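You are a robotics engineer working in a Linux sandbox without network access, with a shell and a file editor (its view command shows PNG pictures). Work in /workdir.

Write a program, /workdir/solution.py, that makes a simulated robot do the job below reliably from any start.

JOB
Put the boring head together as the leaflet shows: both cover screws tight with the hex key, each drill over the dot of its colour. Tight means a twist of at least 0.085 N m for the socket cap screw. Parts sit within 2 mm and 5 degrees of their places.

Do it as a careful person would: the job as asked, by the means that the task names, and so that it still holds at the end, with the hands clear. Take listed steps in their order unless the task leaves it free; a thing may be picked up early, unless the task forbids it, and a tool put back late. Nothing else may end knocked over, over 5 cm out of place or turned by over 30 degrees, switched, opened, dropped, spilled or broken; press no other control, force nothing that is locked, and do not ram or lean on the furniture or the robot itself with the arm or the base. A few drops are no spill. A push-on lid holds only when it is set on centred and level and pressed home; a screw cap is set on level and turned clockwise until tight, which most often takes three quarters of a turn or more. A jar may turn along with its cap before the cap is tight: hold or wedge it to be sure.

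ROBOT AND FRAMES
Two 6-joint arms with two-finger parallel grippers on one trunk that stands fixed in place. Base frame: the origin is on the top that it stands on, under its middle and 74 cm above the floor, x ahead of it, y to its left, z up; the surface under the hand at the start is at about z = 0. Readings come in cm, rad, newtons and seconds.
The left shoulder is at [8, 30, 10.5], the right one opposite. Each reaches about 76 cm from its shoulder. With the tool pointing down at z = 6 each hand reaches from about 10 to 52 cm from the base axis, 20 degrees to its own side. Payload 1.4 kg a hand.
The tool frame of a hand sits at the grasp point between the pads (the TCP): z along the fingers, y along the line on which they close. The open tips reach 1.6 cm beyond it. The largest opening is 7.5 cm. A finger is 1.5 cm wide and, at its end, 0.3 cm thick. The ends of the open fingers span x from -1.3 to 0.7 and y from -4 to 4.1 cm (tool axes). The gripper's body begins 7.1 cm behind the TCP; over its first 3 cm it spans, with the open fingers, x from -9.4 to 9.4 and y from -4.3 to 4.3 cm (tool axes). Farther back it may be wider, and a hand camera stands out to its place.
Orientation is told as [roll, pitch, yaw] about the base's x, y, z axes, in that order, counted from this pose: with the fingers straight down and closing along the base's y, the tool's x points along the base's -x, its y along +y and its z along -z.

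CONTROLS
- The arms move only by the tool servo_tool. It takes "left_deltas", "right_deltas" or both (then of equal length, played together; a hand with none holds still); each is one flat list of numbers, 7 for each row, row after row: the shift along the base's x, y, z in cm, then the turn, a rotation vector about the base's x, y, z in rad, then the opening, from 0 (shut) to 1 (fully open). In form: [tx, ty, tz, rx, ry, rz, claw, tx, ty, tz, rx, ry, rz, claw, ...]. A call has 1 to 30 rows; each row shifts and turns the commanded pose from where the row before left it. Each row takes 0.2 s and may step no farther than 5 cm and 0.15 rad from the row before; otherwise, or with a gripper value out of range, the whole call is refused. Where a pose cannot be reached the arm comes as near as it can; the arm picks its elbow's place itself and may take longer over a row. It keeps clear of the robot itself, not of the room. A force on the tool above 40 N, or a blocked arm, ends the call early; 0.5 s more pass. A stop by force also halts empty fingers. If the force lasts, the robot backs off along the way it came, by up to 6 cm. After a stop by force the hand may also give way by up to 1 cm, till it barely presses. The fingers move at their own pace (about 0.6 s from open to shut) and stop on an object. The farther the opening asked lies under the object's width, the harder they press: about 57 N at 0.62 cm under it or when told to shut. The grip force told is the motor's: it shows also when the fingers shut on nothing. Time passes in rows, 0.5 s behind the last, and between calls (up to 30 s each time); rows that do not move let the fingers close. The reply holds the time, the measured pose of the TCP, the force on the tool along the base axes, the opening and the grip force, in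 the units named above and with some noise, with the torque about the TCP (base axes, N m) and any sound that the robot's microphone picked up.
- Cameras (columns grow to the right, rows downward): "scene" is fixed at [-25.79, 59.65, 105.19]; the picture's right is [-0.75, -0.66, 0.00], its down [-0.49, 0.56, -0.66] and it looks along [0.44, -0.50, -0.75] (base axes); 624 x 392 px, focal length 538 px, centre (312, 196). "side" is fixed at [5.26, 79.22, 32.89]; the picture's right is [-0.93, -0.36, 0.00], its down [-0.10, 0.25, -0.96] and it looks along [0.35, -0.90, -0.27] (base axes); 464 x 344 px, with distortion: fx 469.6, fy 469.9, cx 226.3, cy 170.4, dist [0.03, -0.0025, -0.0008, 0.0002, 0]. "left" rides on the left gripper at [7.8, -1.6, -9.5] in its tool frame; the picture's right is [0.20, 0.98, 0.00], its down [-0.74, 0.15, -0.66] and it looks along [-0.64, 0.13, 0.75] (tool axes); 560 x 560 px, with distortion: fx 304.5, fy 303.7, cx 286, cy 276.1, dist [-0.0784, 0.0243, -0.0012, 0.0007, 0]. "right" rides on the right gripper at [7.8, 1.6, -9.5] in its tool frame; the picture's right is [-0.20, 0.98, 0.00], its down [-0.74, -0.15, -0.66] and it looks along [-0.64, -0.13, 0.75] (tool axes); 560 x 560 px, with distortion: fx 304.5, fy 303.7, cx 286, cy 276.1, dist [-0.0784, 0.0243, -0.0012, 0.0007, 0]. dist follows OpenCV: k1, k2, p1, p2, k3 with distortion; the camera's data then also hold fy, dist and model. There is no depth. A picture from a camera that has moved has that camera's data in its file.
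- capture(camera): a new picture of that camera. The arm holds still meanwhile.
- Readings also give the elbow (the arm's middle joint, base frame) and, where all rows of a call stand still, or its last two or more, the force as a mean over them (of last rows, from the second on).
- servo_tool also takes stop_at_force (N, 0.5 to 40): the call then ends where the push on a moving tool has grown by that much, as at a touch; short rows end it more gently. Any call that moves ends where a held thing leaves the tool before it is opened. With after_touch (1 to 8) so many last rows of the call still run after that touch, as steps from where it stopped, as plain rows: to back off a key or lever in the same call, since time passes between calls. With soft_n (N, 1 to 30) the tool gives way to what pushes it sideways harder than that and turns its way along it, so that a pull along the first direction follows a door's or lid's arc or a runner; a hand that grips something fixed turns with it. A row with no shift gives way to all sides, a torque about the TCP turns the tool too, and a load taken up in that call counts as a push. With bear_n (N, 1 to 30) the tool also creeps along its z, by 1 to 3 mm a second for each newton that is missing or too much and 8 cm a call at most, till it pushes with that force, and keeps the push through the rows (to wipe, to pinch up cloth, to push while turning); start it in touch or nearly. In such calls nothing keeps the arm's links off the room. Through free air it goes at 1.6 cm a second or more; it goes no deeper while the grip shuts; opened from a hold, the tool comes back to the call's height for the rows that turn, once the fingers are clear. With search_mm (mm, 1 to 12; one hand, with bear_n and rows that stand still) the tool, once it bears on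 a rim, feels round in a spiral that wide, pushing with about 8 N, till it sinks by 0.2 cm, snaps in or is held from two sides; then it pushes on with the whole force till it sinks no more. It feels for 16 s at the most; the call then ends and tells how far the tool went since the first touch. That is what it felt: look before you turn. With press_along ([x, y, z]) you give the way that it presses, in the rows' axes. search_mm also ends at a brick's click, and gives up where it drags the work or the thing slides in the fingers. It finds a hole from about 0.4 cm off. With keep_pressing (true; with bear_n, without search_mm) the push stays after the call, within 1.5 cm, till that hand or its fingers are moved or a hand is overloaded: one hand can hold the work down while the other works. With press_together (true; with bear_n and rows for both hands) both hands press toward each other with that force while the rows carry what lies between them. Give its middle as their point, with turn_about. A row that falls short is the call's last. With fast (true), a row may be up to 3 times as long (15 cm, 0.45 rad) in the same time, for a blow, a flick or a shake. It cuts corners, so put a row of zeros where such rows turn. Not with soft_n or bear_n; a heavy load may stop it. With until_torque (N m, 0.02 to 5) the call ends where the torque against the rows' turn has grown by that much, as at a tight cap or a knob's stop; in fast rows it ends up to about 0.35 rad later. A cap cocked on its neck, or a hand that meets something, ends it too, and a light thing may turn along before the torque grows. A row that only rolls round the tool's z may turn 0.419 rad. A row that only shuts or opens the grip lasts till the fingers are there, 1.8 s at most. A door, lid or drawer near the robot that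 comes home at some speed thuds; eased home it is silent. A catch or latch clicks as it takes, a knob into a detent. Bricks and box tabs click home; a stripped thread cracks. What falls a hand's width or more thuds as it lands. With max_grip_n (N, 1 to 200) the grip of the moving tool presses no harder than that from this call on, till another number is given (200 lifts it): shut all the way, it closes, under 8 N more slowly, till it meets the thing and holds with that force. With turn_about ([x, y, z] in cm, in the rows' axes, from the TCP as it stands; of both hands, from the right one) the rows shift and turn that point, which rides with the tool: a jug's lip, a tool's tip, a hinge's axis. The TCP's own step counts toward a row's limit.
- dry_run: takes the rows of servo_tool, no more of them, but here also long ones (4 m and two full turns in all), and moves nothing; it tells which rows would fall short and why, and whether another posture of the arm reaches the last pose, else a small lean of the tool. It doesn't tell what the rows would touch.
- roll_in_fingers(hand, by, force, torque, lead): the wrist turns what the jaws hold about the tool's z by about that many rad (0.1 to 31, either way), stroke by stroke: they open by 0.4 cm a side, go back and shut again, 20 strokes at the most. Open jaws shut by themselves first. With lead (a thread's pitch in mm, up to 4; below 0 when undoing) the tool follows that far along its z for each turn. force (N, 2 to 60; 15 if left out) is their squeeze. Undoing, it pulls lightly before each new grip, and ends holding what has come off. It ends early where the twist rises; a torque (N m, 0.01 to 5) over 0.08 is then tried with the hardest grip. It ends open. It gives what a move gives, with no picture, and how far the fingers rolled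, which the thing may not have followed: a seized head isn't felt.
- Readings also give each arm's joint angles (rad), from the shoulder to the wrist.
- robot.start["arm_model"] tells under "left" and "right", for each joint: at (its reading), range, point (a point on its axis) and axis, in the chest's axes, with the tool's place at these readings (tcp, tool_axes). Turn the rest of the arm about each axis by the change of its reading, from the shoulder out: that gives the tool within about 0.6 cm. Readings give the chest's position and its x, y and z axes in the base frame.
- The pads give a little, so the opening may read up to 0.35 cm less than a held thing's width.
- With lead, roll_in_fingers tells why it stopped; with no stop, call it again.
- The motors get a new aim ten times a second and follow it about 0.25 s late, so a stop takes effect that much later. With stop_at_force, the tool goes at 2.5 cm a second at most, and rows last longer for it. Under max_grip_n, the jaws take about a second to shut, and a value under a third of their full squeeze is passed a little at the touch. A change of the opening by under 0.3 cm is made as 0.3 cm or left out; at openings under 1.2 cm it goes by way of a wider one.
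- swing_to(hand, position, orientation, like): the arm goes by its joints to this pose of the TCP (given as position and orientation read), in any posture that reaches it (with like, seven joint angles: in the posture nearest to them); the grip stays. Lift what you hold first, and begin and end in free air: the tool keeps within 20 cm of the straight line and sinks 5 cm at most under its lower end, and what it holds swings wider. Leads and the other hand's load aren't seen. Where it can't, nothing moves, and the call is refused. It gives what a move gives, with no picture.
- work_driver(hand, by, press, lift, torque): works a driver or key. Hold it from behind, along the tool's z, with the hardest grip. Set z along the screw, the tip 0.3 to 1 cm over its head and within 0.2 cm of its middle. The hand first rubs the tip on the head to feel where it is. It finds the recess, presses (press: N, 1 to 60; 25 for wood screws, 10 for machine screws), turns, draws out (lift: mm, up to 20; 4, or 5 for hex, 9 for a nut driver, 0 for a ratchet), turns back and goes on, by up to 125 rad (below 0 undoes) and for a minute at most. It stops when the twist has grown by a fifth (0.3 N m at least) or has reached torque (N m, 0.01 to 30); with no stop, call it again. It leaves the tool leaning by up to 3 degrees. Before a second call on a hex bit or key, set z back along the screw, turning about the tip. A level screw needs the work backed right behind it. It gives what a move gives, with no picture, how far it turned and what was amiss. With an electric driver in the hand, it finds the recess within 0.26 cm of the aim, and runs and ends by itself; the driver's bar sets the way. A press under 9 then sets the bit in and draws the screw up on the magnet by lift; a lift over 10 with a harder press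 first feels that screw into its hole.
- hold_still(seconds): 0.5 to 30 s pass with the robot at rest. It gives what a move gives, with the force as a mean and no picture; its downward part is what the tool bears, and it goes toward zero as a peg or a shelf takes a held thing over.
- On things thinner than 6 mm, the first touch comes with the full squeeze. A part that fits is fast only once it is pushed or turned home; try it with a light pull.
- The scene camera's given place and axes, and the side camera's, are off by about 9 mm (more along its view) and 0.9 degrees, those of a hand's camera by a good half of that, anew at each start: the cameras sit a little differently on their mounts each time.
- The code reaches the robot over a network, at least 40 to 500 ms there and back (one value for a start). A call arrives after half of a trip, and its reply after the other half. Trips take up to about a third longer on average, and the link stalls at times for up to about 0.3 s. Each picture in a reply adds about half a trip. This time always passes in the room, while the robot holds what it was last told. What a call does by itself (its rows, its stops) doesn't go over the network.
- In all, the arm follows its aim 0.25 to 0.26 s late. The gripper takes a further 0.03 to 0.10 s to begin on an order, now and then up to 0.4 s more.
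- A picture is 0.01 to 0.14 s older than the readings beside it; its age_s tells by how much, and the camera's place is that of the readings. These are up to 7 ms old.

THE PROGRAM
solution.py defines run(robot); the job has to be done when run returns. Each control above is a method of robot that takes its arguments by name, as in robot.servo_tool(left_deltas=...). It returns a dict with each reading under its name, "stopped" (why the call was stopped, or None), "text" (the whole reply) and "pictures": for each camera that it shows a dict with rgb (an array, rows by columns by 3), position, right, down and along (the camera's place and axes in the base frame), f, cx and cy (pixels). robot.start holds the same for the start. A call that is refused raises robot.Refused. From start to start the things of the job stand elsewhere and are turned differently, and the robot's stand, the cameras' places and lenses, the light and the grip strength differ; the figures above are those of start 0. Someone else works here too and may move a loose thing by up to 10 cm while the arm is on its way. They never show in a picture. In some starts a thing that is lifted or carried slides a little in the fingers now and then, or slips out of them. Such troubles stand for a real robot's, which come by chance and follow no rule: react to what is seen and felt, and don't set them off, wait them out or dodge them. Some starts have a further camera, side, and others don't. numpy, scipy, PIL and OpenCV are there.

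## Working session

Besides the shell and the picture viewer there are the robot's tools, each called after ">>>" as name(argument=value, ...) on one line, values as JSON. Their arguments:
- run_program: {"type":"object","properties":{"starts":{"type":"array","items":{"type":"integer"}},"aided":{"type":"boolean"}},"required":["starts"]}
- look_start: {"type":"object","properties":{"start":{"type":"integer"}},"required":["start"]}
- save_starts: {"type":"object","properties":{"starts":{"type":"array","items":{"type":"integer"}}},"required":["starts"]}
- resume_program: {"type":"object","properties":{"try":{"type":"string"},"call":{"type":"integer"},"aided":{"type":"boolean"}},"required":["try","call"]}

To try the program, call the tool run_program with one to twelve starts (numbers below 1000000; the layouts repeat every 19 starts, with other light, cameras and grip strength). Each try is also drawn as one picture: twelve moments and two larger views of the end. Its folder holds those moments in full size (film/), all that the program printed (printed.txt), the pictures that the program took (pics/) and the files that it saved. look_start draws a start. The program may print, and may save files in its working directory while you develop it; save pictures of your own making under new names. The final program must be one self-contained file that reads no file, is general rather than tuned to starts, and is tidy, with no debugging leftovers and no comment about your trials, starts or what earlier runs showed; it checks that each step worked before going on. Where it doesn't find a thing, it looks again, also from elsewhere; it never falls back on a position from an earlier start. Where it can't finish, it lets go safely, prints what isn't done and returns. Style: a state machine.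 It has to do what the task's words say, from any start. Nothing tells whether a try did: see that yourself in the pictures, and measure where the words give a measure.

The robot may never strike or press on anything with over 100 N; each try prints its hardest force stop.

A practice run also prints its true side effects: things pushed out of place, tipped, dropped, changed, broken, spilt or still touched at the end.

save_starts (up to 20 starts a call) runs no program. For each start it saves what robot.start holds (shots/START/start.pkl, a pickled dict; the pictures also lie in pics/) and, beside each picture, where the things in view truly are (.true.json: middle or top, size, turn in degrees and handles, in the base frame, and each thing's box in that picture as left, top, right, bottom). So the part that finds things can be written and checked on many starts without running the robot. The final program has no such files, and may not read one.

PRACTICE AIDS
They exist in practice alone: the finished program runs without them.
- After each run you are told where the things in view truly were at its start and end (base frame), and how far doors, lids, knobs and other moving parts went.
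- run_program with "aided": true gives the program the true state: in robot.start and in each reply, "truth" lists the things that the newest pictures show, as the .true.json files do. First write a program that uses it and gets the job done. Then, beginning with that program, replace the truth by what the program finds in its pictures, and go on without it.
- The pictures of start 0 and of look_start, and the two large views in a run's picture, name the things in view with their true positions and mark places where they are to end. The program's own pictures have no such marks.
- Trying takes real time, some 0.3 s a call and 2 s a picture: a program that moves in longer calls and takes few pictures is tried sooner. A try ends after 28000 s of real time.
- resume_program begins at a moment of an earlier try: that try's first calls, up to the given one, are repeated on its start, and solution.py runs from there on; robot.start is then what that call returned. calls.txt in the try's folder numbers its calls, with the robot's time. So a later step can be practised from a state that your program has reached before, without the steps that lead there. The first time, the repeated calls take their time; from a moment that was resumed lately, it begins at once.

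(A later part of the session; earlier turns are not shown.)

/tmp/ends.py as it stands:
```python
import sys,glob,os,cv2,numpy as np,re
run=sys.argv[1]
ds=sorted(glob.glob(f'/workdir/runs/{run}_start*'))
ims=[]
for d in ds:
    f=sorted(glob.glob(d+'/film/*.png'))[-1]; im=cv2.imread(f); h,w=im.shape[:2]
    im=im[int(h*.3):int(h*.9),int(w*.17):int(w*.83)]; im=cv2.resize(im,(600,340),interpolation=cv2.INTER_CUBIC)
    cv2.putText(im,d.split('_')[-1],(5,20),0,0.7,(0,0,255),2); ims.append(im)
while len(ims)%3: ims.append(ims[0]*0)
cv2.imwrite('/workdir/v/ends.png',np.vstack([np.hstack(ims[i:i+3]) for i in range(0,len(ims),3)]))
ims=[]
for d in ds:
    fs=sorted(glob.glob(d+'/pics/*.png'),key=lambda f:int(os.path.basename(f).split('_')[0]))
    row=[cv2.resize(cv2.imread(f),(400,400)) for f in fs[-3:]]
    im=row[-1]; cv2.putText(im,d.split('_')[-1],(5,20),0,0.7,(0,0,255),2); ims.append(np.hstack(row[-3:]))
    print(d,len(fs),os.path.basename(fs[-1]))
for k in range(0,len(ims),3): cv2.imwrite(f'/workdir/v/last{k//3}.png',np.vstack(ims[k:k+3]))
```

View /workdir/v/m.png

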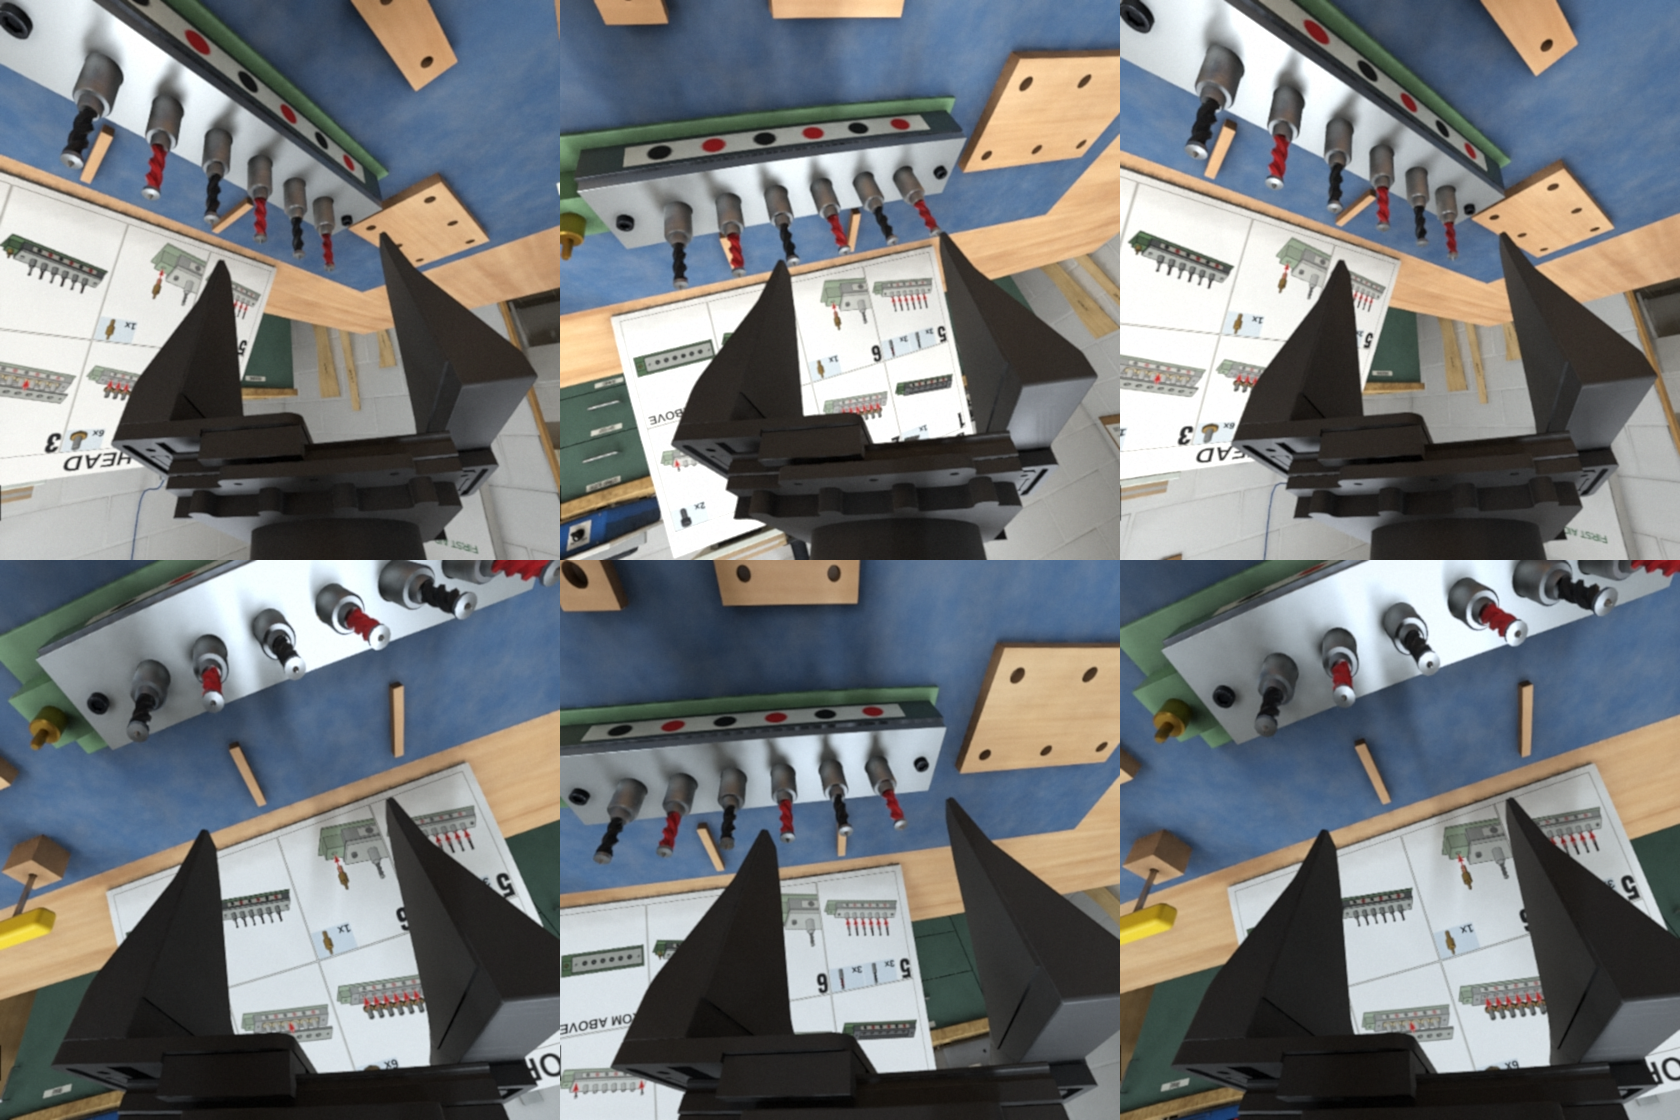

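>>> run_program(starts=[127,128,129,130,131,132,133,134,135])

```text
start 127: the program ran to its end; ended at 1810 s after 1434 calls; force stops 0; side effects: none; picture: runs/043_start127/film.png
truly, at the start (base frame, cm): geared spindle middle [40.9, 40.4, 3.5], turned 28.0 degrees; red dowel drill middle [34.5, -13.0, 4.1], turned -90.0 degrees; geared spindle middle [40.4, 28.8, 3.5], turned -147.0 degrees; black dowel drill middle [34.5, -17.4, 4.1], turned -90.0 degrees; geared spindle middle [34.5, 28.6, 3.7], turned -90.0 degrees; red dowel drill middle [29.5, -21.8, 4.1], turned -90.0 degrees; geared spindle middle [20.2, 37.0, 3.5], turned 117.0 degrees; black dowel drill middle [29.5, -13.0, 4.1], turned -90.0 degrees; geared spindle middle [22.0, 26.6, 3.5], turned -168.0 degrees; red dowel drill middle [34.5, -21.8, 4.1], turned -90.0 degrees; geared spindle middle [37.2, 53.5, 1.3], turned 22.0 degrees; black dowel drill middle [29.5, -17.4, 4.1], turned -90.0 degrees; gear cover plate middle [43.3, 10.0, 2.2], turned -89.0 degrees; brass index pin middle [46.5, -14.4, 3.4], turned 127.0 degrees; socket cap screw middle [19.5, 19.0, 1.3], turned -82.0 degrees; socket cap screw middle [44.4, -10.5, 1.3], turned -37.0 degrees
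truly, at the end (base frame, cm): geared spindle middle [32.8, 14.8, 4.7], turned -64.0 degrees; red dowel drill middle [32.8, 18.0, 8.2], turned -70.0 degrees; geared spindle middle [32.7, 8.4, 4.7], turned 126.0 degrees; black dowel drill middle [32.7, 8.4, 8.2], turned -45.0 degrees; geared spindle middle [32.7, 2.1, 4.7], turned -122.0 degrees; red dowel drill middle [32.7, 5.3, 8.2], turned -81.0 degrees; geared spindle middle [32.8, 11.7, 4.7], turned -49.0 degrees; black dowel drill middle [32.8, 14.8, 8.2], turned -63.0 degrees; geared spindle middle [32.7, 5.3, 4.7], turned -60.0 degrees; red dowel drill middle [32.8, 11.7, 8.2], turned -47.0 degrees; geared spindle middle [32.8, 18.0, 4.7], turned -173.0 degrees; black dowel drill middle [32.7, 2.1, 8.2], turned -62.0 degrees; gear cover plate middle [32.7, 10.0, 4.5], turned -90.0 degrees; brass index pin middle [32.6, -4.4, 4.8], turned 142.0 degrees; socket cap screw middle [32.8, 21.2, 4.5], turned 177.0 degrees; socket cap screw middle [32.7, -1.2, 4.5], turned 11.0 degrees
Setback: the spindle is not as it was.
Setback: the screw is not as it was.
Setback: the screw is not as it was.
Setback: the screw is not as it was.
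Setback: the screw is not as it was.
Setback: the screw is not as it was.
Setback: the screw is not as it was.
Setback: the arm can't turn the key as it sits in the fingers.
The boring head is put together.

start 128: the program ran to its end; ended at 1284 s after 936 calls; force stops 0; side effects: none; picture: runs/043_start128/film.png
truly, at the start (base frame, cm): geared spindle middle [47.9, 29.6, 3.5], turned -93.0 degrees; red dowel drill middle [39.5, -18.0, 4.1], turned -90.0 degrees; geared spindle middle [48.2, 36.2, 3.5], turned -43.0 degrees; black dowel drill middle [39.5, -22.4, 4.1], turned -90.0 degrees; geared spindle middle [44.5, 21.5, 3.5], turned -13.0 degrees; red dowel drill middle [34.5, -26.8, 4.1], turned -90.0 degrees; geared spindle middle [40.3, 43.0, 3.5], turned 121.0 degrees; black dowel drill middle [34.5, -18.0, 4.1], turned -90.0 degrees; geared spindle middle [27.1, 17.5, 3.5], turned 77.0 degrees; red dowel drill middle [39.5, -26.8, 4.1], turned -90.0 degrees; geared spindle middle [29.1, 26.7, 3.5], turned 89.0 degrees; black dowel drill middle [34.5, -22.4, 4.1], turned -90.0 degrees; gear cover plate middle [48.3, 5.0, 2.2], turned -89.0 degrees; brass index pin middle [26.4, -30.2, 3.4], turned -66.0 degrees; socket cap screw middle [24.5, 23.5, 1.3], turned 177.0 degrees; socket cap screw middle [30.0, -17.2, 1.3], turned 148.0 degrees
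truly, at the end (base frame, cm): geared spindle middle [37.6, 6.6, 4.7], turned -165.0 degrees; red dowel drill middle [37.6, 13.0, 8.2], turned -58.0 degrees; geared spindle middle [37.6, 9.8, 4.7], turned -132.0 degrees; black dowel drill middle [37.6, 3.4, 8.2], turned -61.0 degrees; geared spindle middle [37.6, 0.2, 4.7], turned -69.0 degrees; red dowel drill middle [37.5, 0.2, 8.2], turned -78.0 degrees; geared spindle middle [37.6, 13.0, 4.7], turned 171.0 degrees; black dowel drill middle [37.6, 9.8, 8.2], turned -58.0 degrees; geared spindle middle [37.6, -3.0, 4.7], turned 66.0 degrees; red dowel drill middle [37.6, 6.6, 8.2], turned -45.0 degrees; geared spindle middle [37.6, 3.4, 4.7], turned 0.0 degrees; black dowel drill middle [37.5, -3.0, 8.2], turned -65.0 degrees; gear cover plate middle [37.5, 5.0, 4.5], turned -90.0 degrees; brass index pin middle [37.6, -9.4, 4.8], turned -160.0 degrees; socket cap screw middle [37.6, -6.2, 4.5], turned -45.0 degrees; socket cap screw middle [37.6, 16.2, 4.5], turned -115.0 degrees
Setback: the spindle is not as it was.
Setback: the screw is not as it was.
The boring head is put together.

start 129: the program ran to its end; ended at 1614 s after 1187 calls; force stops 0; side effects: none; picture: runs/043_start129/film.png
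truly, at the start (base frame, cm): geared spindle middle [44.3, 42.2, 3.5], turned -51.0 degrees; red dowel drill middle [34.5, -13.0, 4.1], turned -90.0 degrees; geared spindle middle [40.5, 29.7, 3.5], turned 82.0 degrees; black dowel drill middle [34.5, -17.4, 4.1], turned -90.0 degrees; geared spindle middle [44.8, 35.3, 3.5], turned 115.0 degrees; red dowel drill middle [29.5, -21.8, 4.1], turned -90.0 degrees; geared spindle middle [23.7, 19.3, 3.5], turned -98.0 degrees; black dowel drill middle [29.5, -13.0, 4.1], turned -90.0 degrees; geared spindle middle [20.7, 35.8, 3.5], turned 169.0 degrees; red dowel drill middle [34.5, -21.8, 4.1], turned -90.0 degrees; geared spindle middle [17.7, 12.5, 3.5], turned 179.0 degrees; black dowel drill middle [29.5, -17.4, 4.1], turned -90.0 degrees; gear cover plate middle [43.3, 10.0, 2.2], turned -89.0 degrees; brass index pin middle [48.0, -6.0, 3.4], turned 148.0 degrees; socket cap screw middle [15.0, 7.6, 0.4], turned 163.0 degrees; socket cap screw middle [38.3, -4.5, 1.3], turned 95.0 degrees
truly, at the end (base frame, cm): geared spindle middle [32.7, 18.1, 4.7], turned -162.0 degrees; red dowel drill middle [32.7, 18.1, 8.2], turned -59.0 degrees; geared spindle middle [32.7, 8.5, 4.7], turned -11.0 degrees; black dowel drill middle [32.7, 8.5, 8.2], turned -45.0 degrees; geared spindle middle [32.7, 11.7, 4.7], turned 29.0 degrees; red dowel drill middle [32.7, 5.3, 8.2], turned -70.0 degrees; geared spindle middle [32.7, 5.3, 4.7], turned 177.0 degrees; black dowel drill middle [32.7, 14.8, 8.2], turned -57.0 degrees; geared spindle middle [32.7, 14.9, 4.7], turned 128.0 degrees; red dowel drill middle [32.7, 11.7, 8.2], turned -40.0 degrees; geared spindle middle [32.7, 2.1, 4.7], turned 158.0 degrees; black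 dowel drill middle [32.7, 2.1, 8.2], turned -62.0 degrees; gear cover plate middle [32.7, 10.1, 4.5], turned -90.0 degrees; brass index pin middle [32.7, -4.3, 4.8], turned 91.0 degrees; socket cap screw middle [32.7, 21.3, 4.5], turned -68.0 degrees; socket cap screw middle [32.7, -1.1, 4.5], turned -4.0 degrees
Setback: the spindle slipped out of the left hand.
The boring head is put together.

start 130: the program ran to its end; ended at 1486 s after 971 calls; force stops 0; side effects: none; picture: runs/043_start130/film.png
truly, at the start (base frame, cm): geared spindle middle [44.1, 24.9, 3.5], turned 92.0 degrees; red dowel drill middle [39.5, -28.0, 4.1], turned -90.0 degrees; geared spindle middle [51.5, 21.1, 3.5], turned 99.0 degrees; black dowel drill middle [39.5, -32.4, 4.1], turned -90.0 degrees; geared spindle middle [43.1, 13.2, 3.5], turned 145.0 degrees; red dowel drill middle [34.5, -36.8, 4.1], turned -90.0 degrees; geared spindle middle [24.5, 7.5, 3.5], turned 129.0 degrees; black dowel drill middle [34.5, -28.0, 4.1], turned -90.0 degrees; geared spindle middle [24.3, 17.5, 3.5], turned 97.0 degrees; red dowel drill middle [39.5, -36.8, 4.1], turned -90.0 degrees; geared spindle middle [35.9, 33.1, 3.5], turned 74.0 degrees; black dowel drill middle [34.5, -32.4, 4.1], turned -90.0 degrees; gear cover plate middle [48.3, -5.0, 2.2], turned -89.0 degrees; brass index pin middle [42.4, -36.2, 3.4], turned 25.0 degrees; socket cap screw middle [24.3, -2.7, 1.3], turned 128.0 degrees; socket cap screw middle [30.4, -26.4, 1.3], turned -124.0 degrees
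truly, at the end (base frame, cm): geared spindle middle [37.9, -0.2, 4.7], turned 24.0 degrees; red dowel drill middle [37.9, 3.0, 8.2], turned -49.0 degrees; geared spindle middle [37.9, -3.4, 4.7], turned 32.0 degrees; black dowel drill middle [37.9, -6.6, 8.2], turned -50.0 degrees; geared spindle middle [37.9, -9.8, 4.7], turned 106.0 degrees; red dowel drill middle [37.9, -9.8, 8.2], turned -50.0 degrees; geared spindle middle [37.9, -13.0, 4.7], turned 87.0 degrees; black dowel drill middle [37.9, -0.2, 8.2], turned -30.0 degrees; geared spindle middle [37.9, -6.6, 4.7], turned 108.0 degrees; red dowel drill middle [37.9, -3.4, 8.2], turned -31.0 degrees; geared spindle middle [37.9, 3.0, 4.7], turned 1.0 degrees; black dowel drill middle [37.9, -13.0, 8.2], turned -48.0 degrees; gear cover plate middle [37.9, -5.0, 4.5], turned -90.0 degrees; brass index pin middle [38.0, -19.4, 4.8], turned 31.0 degrees; socket cap screw middle [38.0, -16.2, 4.5], turned -25.0 degrees; socket cap screw middle [37.8, 6.2, 4.5], turned -61.0 degrees
Setback: the cover slipped out of the right hand.
The boring head is put together.

start 131: the program ran to its end; ended at 1438 s after 972 calls; force stops 0; side effects: none; picture: runs/043_start131/film.png
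truly, at the start (base frame, cm): geared spindle middle [39.5, 36.0, 3.7], turned -90.0 degrees; red dowel drill middle [39.5, -18.0, 4.1], turned -90.0 degrees; geared spindle middle [49.3, 32.6, 3.5], turned -28.0 degrees; black dowel drill middle [39.5, -22.4, 4.1], turned -90.0 degrees; geared spindle middle [51.3, 27.0, 3.5], turned 108.0 degrees; red dowel drill middle [34.5, -26.8, 4.1], turned -90.0 degrees; geared spindle middle [31.3, 43.4, 3.5], turned -62.0 degrees; black dowel drill middle [34.5, -18.0, 4.1], turned -90.0 degrees; geared spindle middle [41.2, 42.0, 3.5], turned -131.0 degrees; red dowel drill middle [39.5, -26.8, 4.1], turned -90.0 degrees; geared spindle middle [22.7, 29.8, 3.5], turned -105.0 degrees; black dowel drill middle [34.5, -22.4, 4.1], turned -90.0 degrees; gear cover plate middle [48.3, 5.0, 2.2], turned -89.0 degrees; brass index pin middle [21.9, -19.2, 3.4], turned 44.0 degrees; yellow t-handle hex key middle [48.0, -22.0, 5.6], turned -90.0 degrees; boring head housing middle [37.5, 3.5, 2.5], turned -90.0 degrees
truly, at the end (base frame, cm): geared spindle middle [37.8, 6.6, 4.7], turned 164.0 degrees; red dowel drill middle [37.9, 13.0, 8.2], turned -60.0 degrees; geared spindle middle [37.8, 3.4, 4.7], turned -122.0 degrees; black dowel drill middle [37.8, 3.4, 8.2], turned -59.0 degrees; geared spindle middle [37.7, -3.0, 4.7], turned 60.0 degrees; red dowel drill middle [37.7, 0.2, 8.2], turned -69.0 degrees; geared spindle middle [37.9, 13.0, 4.7], turned -180.0 degrees; black dowel drill middle [37.9, 9.8, 8.2], turned -59.0 degrees; geared spindle middle [37.9, 9.8, 4.7], turned 116.0 degrees; red dowel drill middle [37.8, 6.6, 8.2], turned -43.0 degrees; geared spindle middle [37.7, 0.2, 4.7], turned 112.0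 degrees; black dowel drill middle [37.7, -3.0, 8.2], turned -56.0 degrees; gear cover plate middle [37.8, 5.0, 4.5], turned -91.0 degrees; brass index pin middle [37.6, -9.4, 4.8], turned -5.0 degrees; socket cap screw middle [38.0, 16.2, 4.5], turned -53.0 degrees; socket cap screw middle [37.6, -6.2, 4.5], turned -39.0 degrees
Setback: the screw is not as it was.
The boring head is put together.

start 132: the program ran to its end; ended at 1616 s after 1045 calls; force stops 0; side effects: none; picture: runs/043_start132/film.png
truly, at the start (base frame, cm): geared spindle middle [43.1, 23.7, 3.5], turned 154.0 degrees; red dowel drill middle [34.5, -18.0, 4.1], turned -90.0 degrees; geared spindle middle [46.0, 33.0, 3.5], turned -29.0 degrees; black dowel drill middle [34.5, -22.4, 4.1], turned -90.0 degrees; geared spindle middle [40.2, 30.3, 3.5], turned 92.0 degrees; red dowel drill middle [29.5, -26.8, 4.1], turned -90.0 degrees; geared spindle middle [29.3, 44.2, 2.6], turned 18.0 degrees; black dowel drill middle [29.5, -18.0, 4.1], turned -90.0 degrees; geared spindle middle [20.1, 31.7, 3.5], turned -56.0 degrees; red dowel drill middle [34.5, -26.8, 4.1], turned -90.0 degrees; geared spindle middle [16.8, 12.2, 3.5], turned -112.0 degrees; black dowel drill middle [29.5, -22.4, 4.1], turned -90.0 degrees; gear cover plate middle [43.3, 5.0, 2.2], turned -89.0 degrees; brass index pin middle [20.1, 18.7, 3.4], turned 7.0 degrees; socket cap screw middle [25.3, 11.1, 1.3], turned -171.0 degrees; socket cap screw middle [21.8, 14.1, 1.3], turned 159.0 degrees
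truly, at the end (base frame, cm): geared spindle middle [32.6, 0.2, 4.7], turned 69.0 degrees; red dowel drill middle [32.6, 13.0, 8.2], turned -51.0 degrees; geared spindle middle [32.6, 9.8, 4.7], turned -52.0 degrees; black dowel drill middle [32.6, 3.4, 8.2], turned -58.0 degrees; geared spindle middle [32.6, 3.4, 4.7], turned 3.0 degrees; red dowel drill middle [32.6, 0.2, 8.2], turned -63.0 degrees; geared spindle middle [32.6, 13.0, 4.7], turned -107.0 degrees; black dowel drill middle [32.6, 9.8, 8.2], turned -60.0 degrees; geared spindle middle [32.6, 6.6, 4.7], turned -103.0 degrees; red dowel drill middle [32.6, 6.6, 8.2], turned -43.0 degrees; geared spindle middle [32.6, -3.0, 4.7], turned -137.0 degrees; black dowel drill middle [32.6, -3.0, 8.2], turned -69.0 degrees; gear cover plate middle [32.6, 5.0, 4.5], turned -90.0 degrees; brass index pin middle [32.6, -9.4, 4.8], turned 36.0 degrees; socket cap screw middle [32.6, 16.2, 4.5], turned -61.0 degrees; socket cap screw middle [32.6, -6.2, 4.5], turned -63.0 degrees
The boring head is put together.

start 133: the program ran to its end; ended at 1300 s after 1029 calls; force stops 0; side effects: none; picture: runs/043_start133/film.png
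truly, at the start (base frame, cm): geared spindle middle [51.9, 11.1, 3.5], turned -155.0 degrees; red dowel drill middle [39.5, -28.0, 4.1], turned -90.0 degrees; geared spindle middle [46.7, 23.7, 3.5], turned -168.0 degrees; black dowel drill middle [39.5, -32.4, 4.1], turned -90.0 degrees; geared spindle middle [47.9, 18.1, 3.5], turned -51.0 degrees; red dowel drill middle [34.5, -36.8, 4.1], turned -90.0 degrees; geared spindle middle [23.7, 18.8, 3.5], turned -110.0 degrees; black dowel drill middle [34.5, -28.0, 4.1], turned -90.0 degrees; geared spindle middle [30.9, 34.1, 2.6], turned 104.0 degrees; red dowel drill middle [39.5, -36.8, 4.1], turned -90.0 degrees; geared spindle middle [28.8, 4.0, 3.5], turned -7.0 degrees; black dowel drill middle [34.5, -32.4, 4.1], turned -90.0 degrees; gear cover plate middle [48.3, -5.0, 2.2], turned -89.0 degrees; brass index pin middle [51.3, -33.5, 3.4], turned 82.0 degrees; socket cap screw middle [21.0, 2.7, 0.9], turned -176.0 degrees; socket cap screw middle [28.1, -28.8, 1.3], turned -110.0 degrees
truly, at the end (base frame, cm): geared spindle middle [37.6, -9.7, 4.7], turned 176.0 degrees; red dowel drill middle [37.6, 3.1, 8.2], turned -51.0 degrees; geared spindle middle [37.6, -0.1, 4.7], turned 129.0 degrees; black dowel drill middle [37.6, -6.5, 8.2], turned -53.0 degrees; geared spindle middle [37.6, -6.5, 4.7], turned -96.0 degrees; red dowel drill middle [37.6, -9.7, 8.2], turned -50.0 degrees; geared spindle middle [37.6, -3.3, 4.7], turned -113.0 degrees; black dowel drill middle [37.6, -0.2, 8.2], turned -52.0 degrees; geared spindle middle [37.6, 3.1, 4.7], turned -12.0 degrees; red dowel drill middle [37.6, -3.3, 8.2], turned -31.0 degrees; geared spindle middle [37.6, -12.9, 4.7], turned -40.0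 degrees; black dowel drill middle [37.6, -12.9, 8.2], turned -48.0 degrees; gear cover plate middle [37.6, -4.9, 4.5], turned -90.0 degrees; brass index pin middle [37.6, -19.3, 4.8], turned 134.0 degrees; socket cap screw middle [37.6, -16.1, 4.5], turned -23.0 degrees; socket cap screw middle [37.7, 6.3, 4.5], turned -41.0 degrees
Setback: the spindle does not go in.
The boring head is put together.

start 134: the program ran to its end; ended at 1323 s after 1043 calls; force stops 0; side effects: none; picture: runs/043_start134/film.png
truly, at the start (base frame, cm): geared spindle middle [49.2, 26.2, 3.5], turned 23.0 degrees; red dowel drill middle [39.5, -18.0, 4.1], turned -90.0 degrees; geared spindle middle [49.0, 34.8, 3.5], turned -94.0 degrees; black dowel drill middle [39.5, -22.4, 4.1], turned -90.0 degrees; geared spindle middle [43.6, 32.2, 3.5], turned 45.0 degrees; red dowel drill middle [34.5, -26.8, 4.1], turned -90.0 degrees; geared spindle middle [25.4, 25.1, 3.5], turned -30.0 degrees; black dowel drill middle [34.5, -18.0, 4.1], turned -90.0 degrees; geared spindle middle [41.2, 40.4, 3.5], turned -74.0 degrees; red dowel drill middle [39.5, -26.8, 4.1], turned -90.0 degrees; geared spindle middle [21.7, 1.5, 3.5], turned 57.0 degrees; black dowel drill middle [34.5, -22.4, 4.1], turned -90.0 degrees; gear cover plate middle [48.3, 5.0, 2.2], turned -89.0 degrees; brass index pin middle [51.0, -18.6, 3.4], turned -84.0 degrees; socket cap screw middle [24.1, 33.0, 1.3], turned 137.0 degrees; socket cap screw middle [32.9, -12.8, 1.3], turned 125.0 degrees
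truly, at the end (base frame, cm): geared spindle middle [37.7, 3.4, 4.7], turned -62.0 degrees; red dowel drill middle [37.7, 13.0, 8.2], turned -58.0 degrees; geared spindle middle [37.7, 9.8, 4.7], turned 173.0 degrees; black dowel drill middle [37.7, 3.4, 8.2], turned -68.0 degrees; geared spindle middle [37.7, 6.6, 4.7], turned -33.0 degrees; red dowel drill middle [37.7, 0.2, 8.2], turned -60.0 degrees; geared spindle middle [37.7, 0.2, 4.7], turned -134.0 degrees; black dowel drill middle [37.7, 9.8, 8.2], turned -51.0 degrees; geared spindle middle [37.7, 13.0, 4.7], turned -175.0 degrees; red dowel drill middle [37.7, 6.6, 8.2], turned -61.0 degrees; geared spindle middle [37.6, -3.0, 4.7], turned 34.0 degrees; black dowel drill middle [37.6, -3.0, 8.2], turned -65.0 degrees; gear cover plate middle [37.7, 5.0, 4.5], turned -90.0 degrees; brass index pin middle [37.6, -9.4, 4.8], turned -45.0 degrees; socket cap screw middle [37.6, -6.2, 4.5], turned -70.0 degrees; socket cap screw middle [37.8, 16.2, 4.5], turned -43.0 degrees
The boring head is put together.

start 135: the program ran to its end; ended at 1826 s after 1213 calls; force stops 0; side effects: none; picture: runs/043_start135/film.png
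truly, at the start (base frame, cm): geared spindle middle [45.8, 36.6, 3.5], turned -171.0 degrees; red dowel drill middle [39.5, -18.0, 4.1], turned -90.0 degrees; geared spindle middle [46.4, 20.8, 3.5], turned 102.0 degrees; black dowel drill middle [39.5, -22.4, 4.1], turned -90.0 degrees; geared spindle middle [52.2, 29.6, 3.5], turned 167.0 degrees; red dowel drill middle [34.5, -26.8, 4.1], turned -90.0 degrees; geared spindle middle [38.9, 41.6, 3.5], turned 27.0 degrees; black dowel drill middle [34.5, -18.0, 4.1], turned -90.0 degrees; geared spindle middle [22.1, 2.7, 3.5], turned -29.0 degrees; red dowel drill middle [39.5, -26.8, 4.1], turned -90.0 degrees; geared spindle middle [26.3, 16.2, 3.5], turned -18.0 degrees; black dowel drill middle [34.5, -22.4, 4.1], turned -90.0 degrees; gear cover plate middle [48.3, 5.0, 2.2], turned -89.0 degrees; brass index pin middle [26.4, 20.4, 3.4], turned -5.0 degrees; socket cap screw middle [49.3, -16.3, 1.3], turned -6.0 degrees; yellow t-handle hex key middle [48.0, -22.0, 5.6], turned -90.0 degrees
truly, at the end (base frame, cm): geared spindle middle [37.6, 6.6, 4.7], turned 87.0 degrees; red dowel drill middle [37.6, 13.0, 8.2], turned -56.0 degrees; geared spindle middle [37.6, 13.0, 4.7], turned -116.0 degrees; black dowel drill middle [37.6, 3.5, 8.2], turned -48.0 degrees; geared spindle middle [37.6, 3.5, 4.7], turned 100.0 degrees; red dowel drill middle [37.6, 0.3, 8.2], turned -48.0 degrees; geared spindle middle [37.6, 9.8, 4.7], turned -81.0 degrees; black dowel drill middle [37.6, 9.8, 8.2], turned -59.0 degrees; geared spindle middle [37.6, -2.9, 4.7], turned -45.0 degrees; red dowel drill middle [37.6, 6.6, 8.2], turned -55.0 degrees; geared spindle middle [37.6, 0.3, 4.7], turned -43.0 degrees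; black dowel drill middle [37.6, -2.9, 8.2], turned -69.0 degrees; gear cover plate middle [37.6, 5.1, 4.5], turned -90.0 degrees; brass index pin middle [37.6, -9.3, 4.8], turned -76.0 degrees; socket cap screw middle [37.6, -6.2, 4.5], turned -44.0 degrees; socket cap screw middle [37.6, 16.2, 4.5], turned -125.0 degrees
Setback: the spindle slipped out of the left hand.
Setback: the spindle is not as it was.
Setback: the screw is not as it was.
Setback: the key slipped out of the left hand.
The boring head is put together.
```

```bash
cd /workdir && python /tmp/ends.py 043 >/dev/null; cmp solution.py runs/043_start135/solution.py && cmp solution.py runs/042_start118/solution.py && echo "same file as tried"
```

```text
same file as tried
```

View /workdir/v/ends.png

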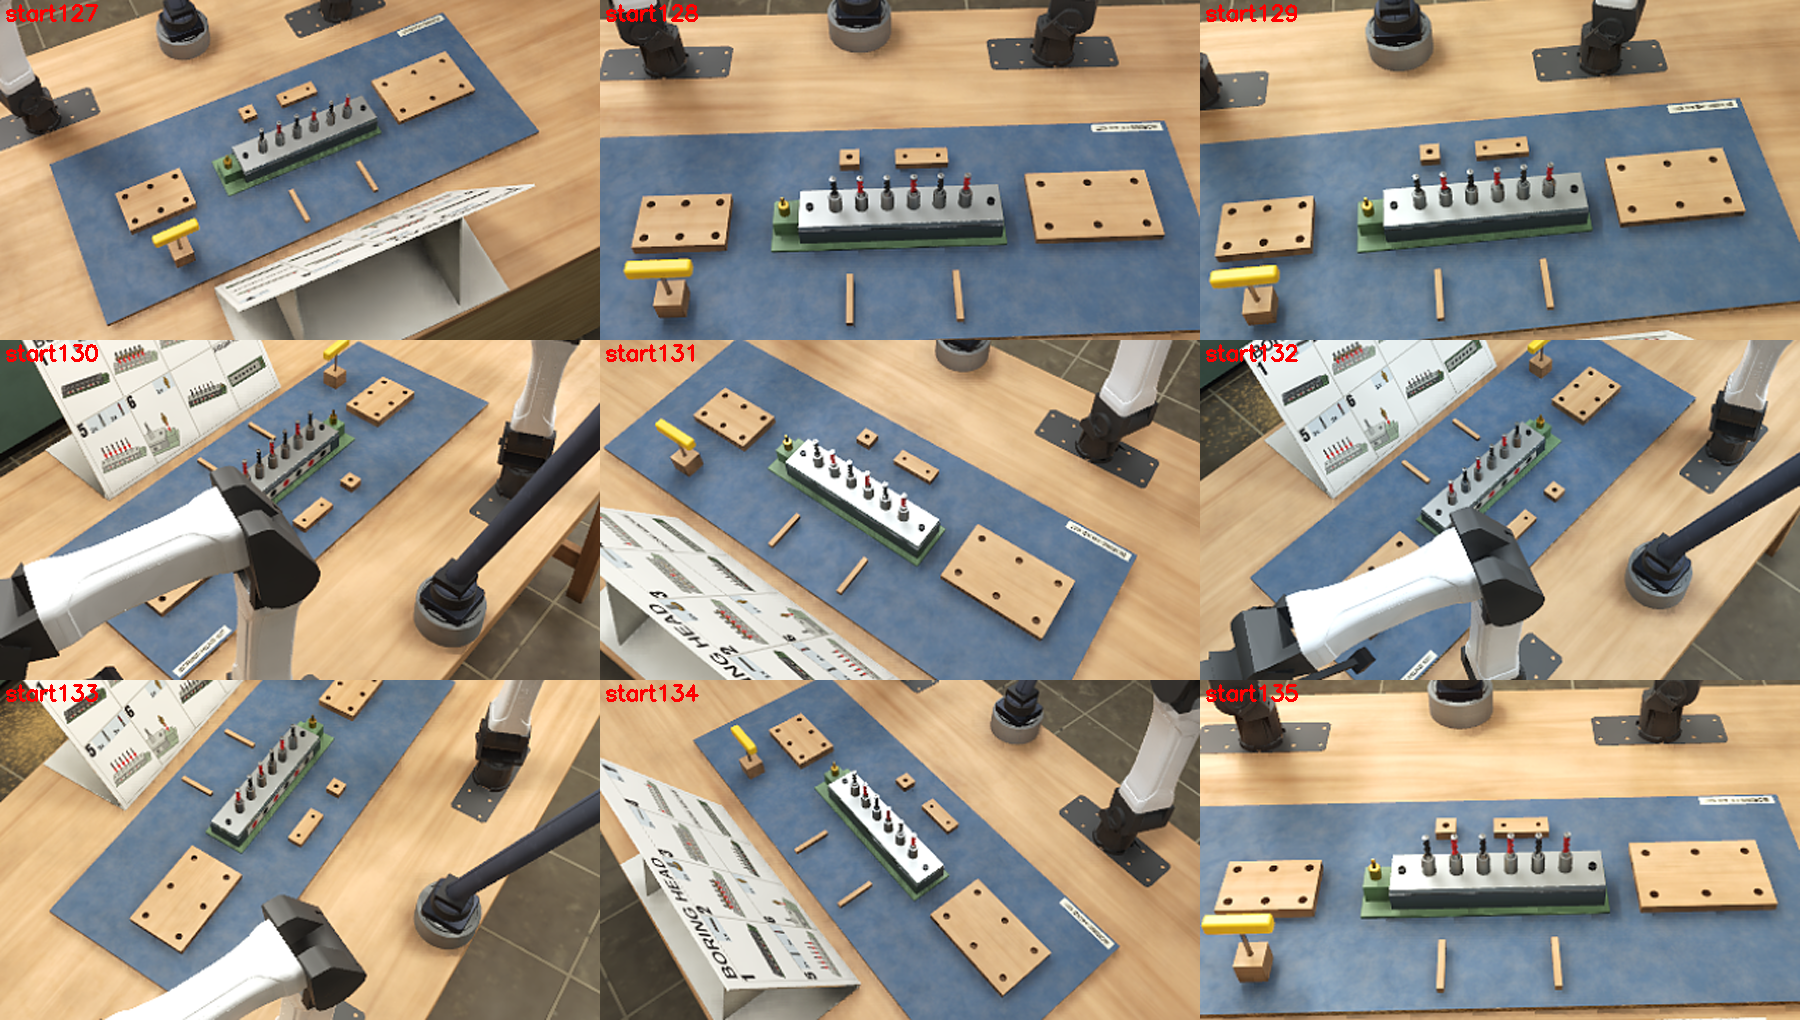

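View /workdir/runs/043_start135/film.png

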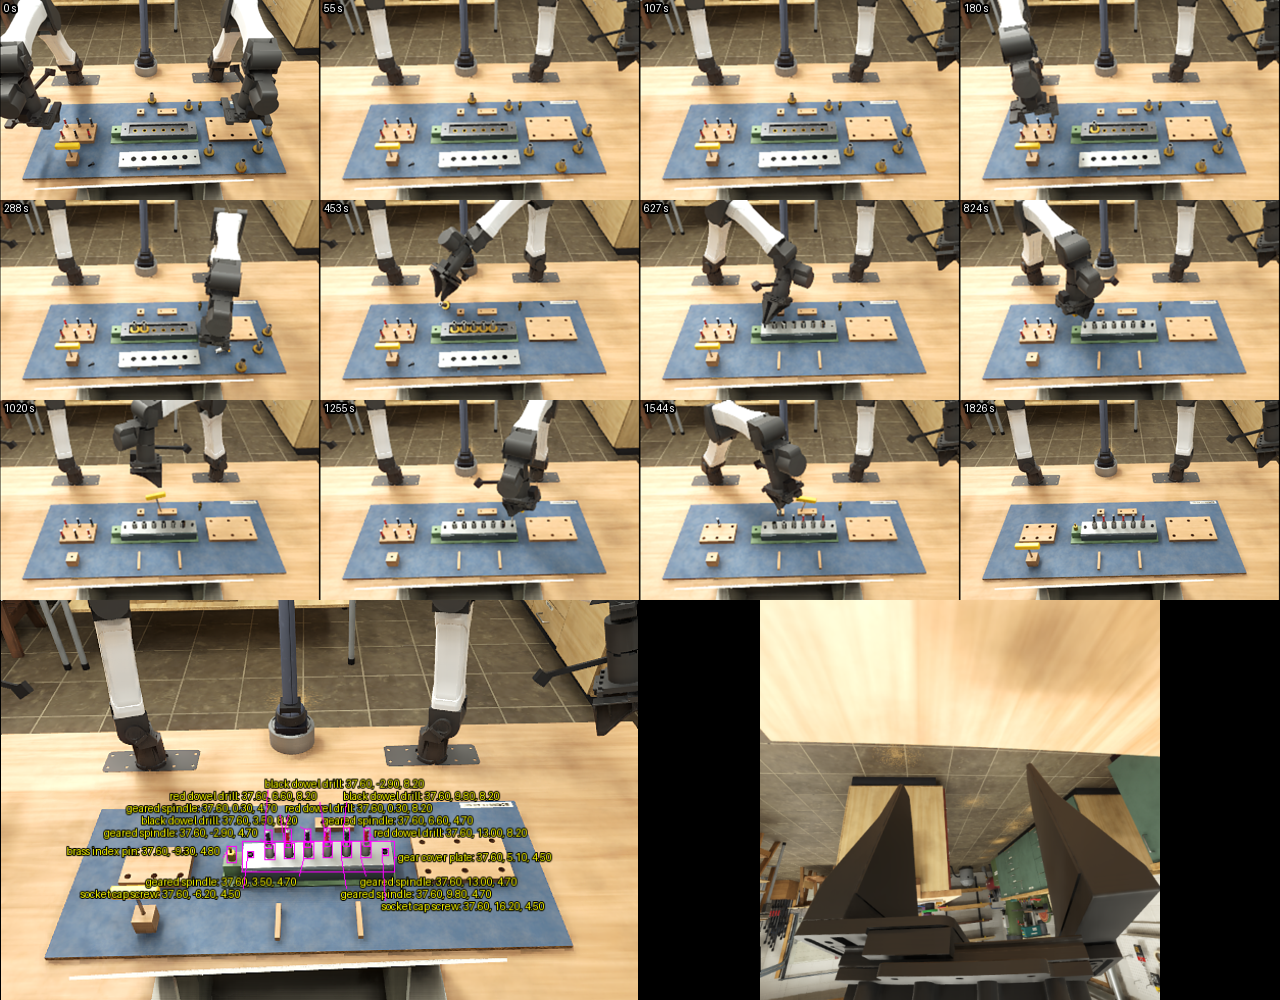

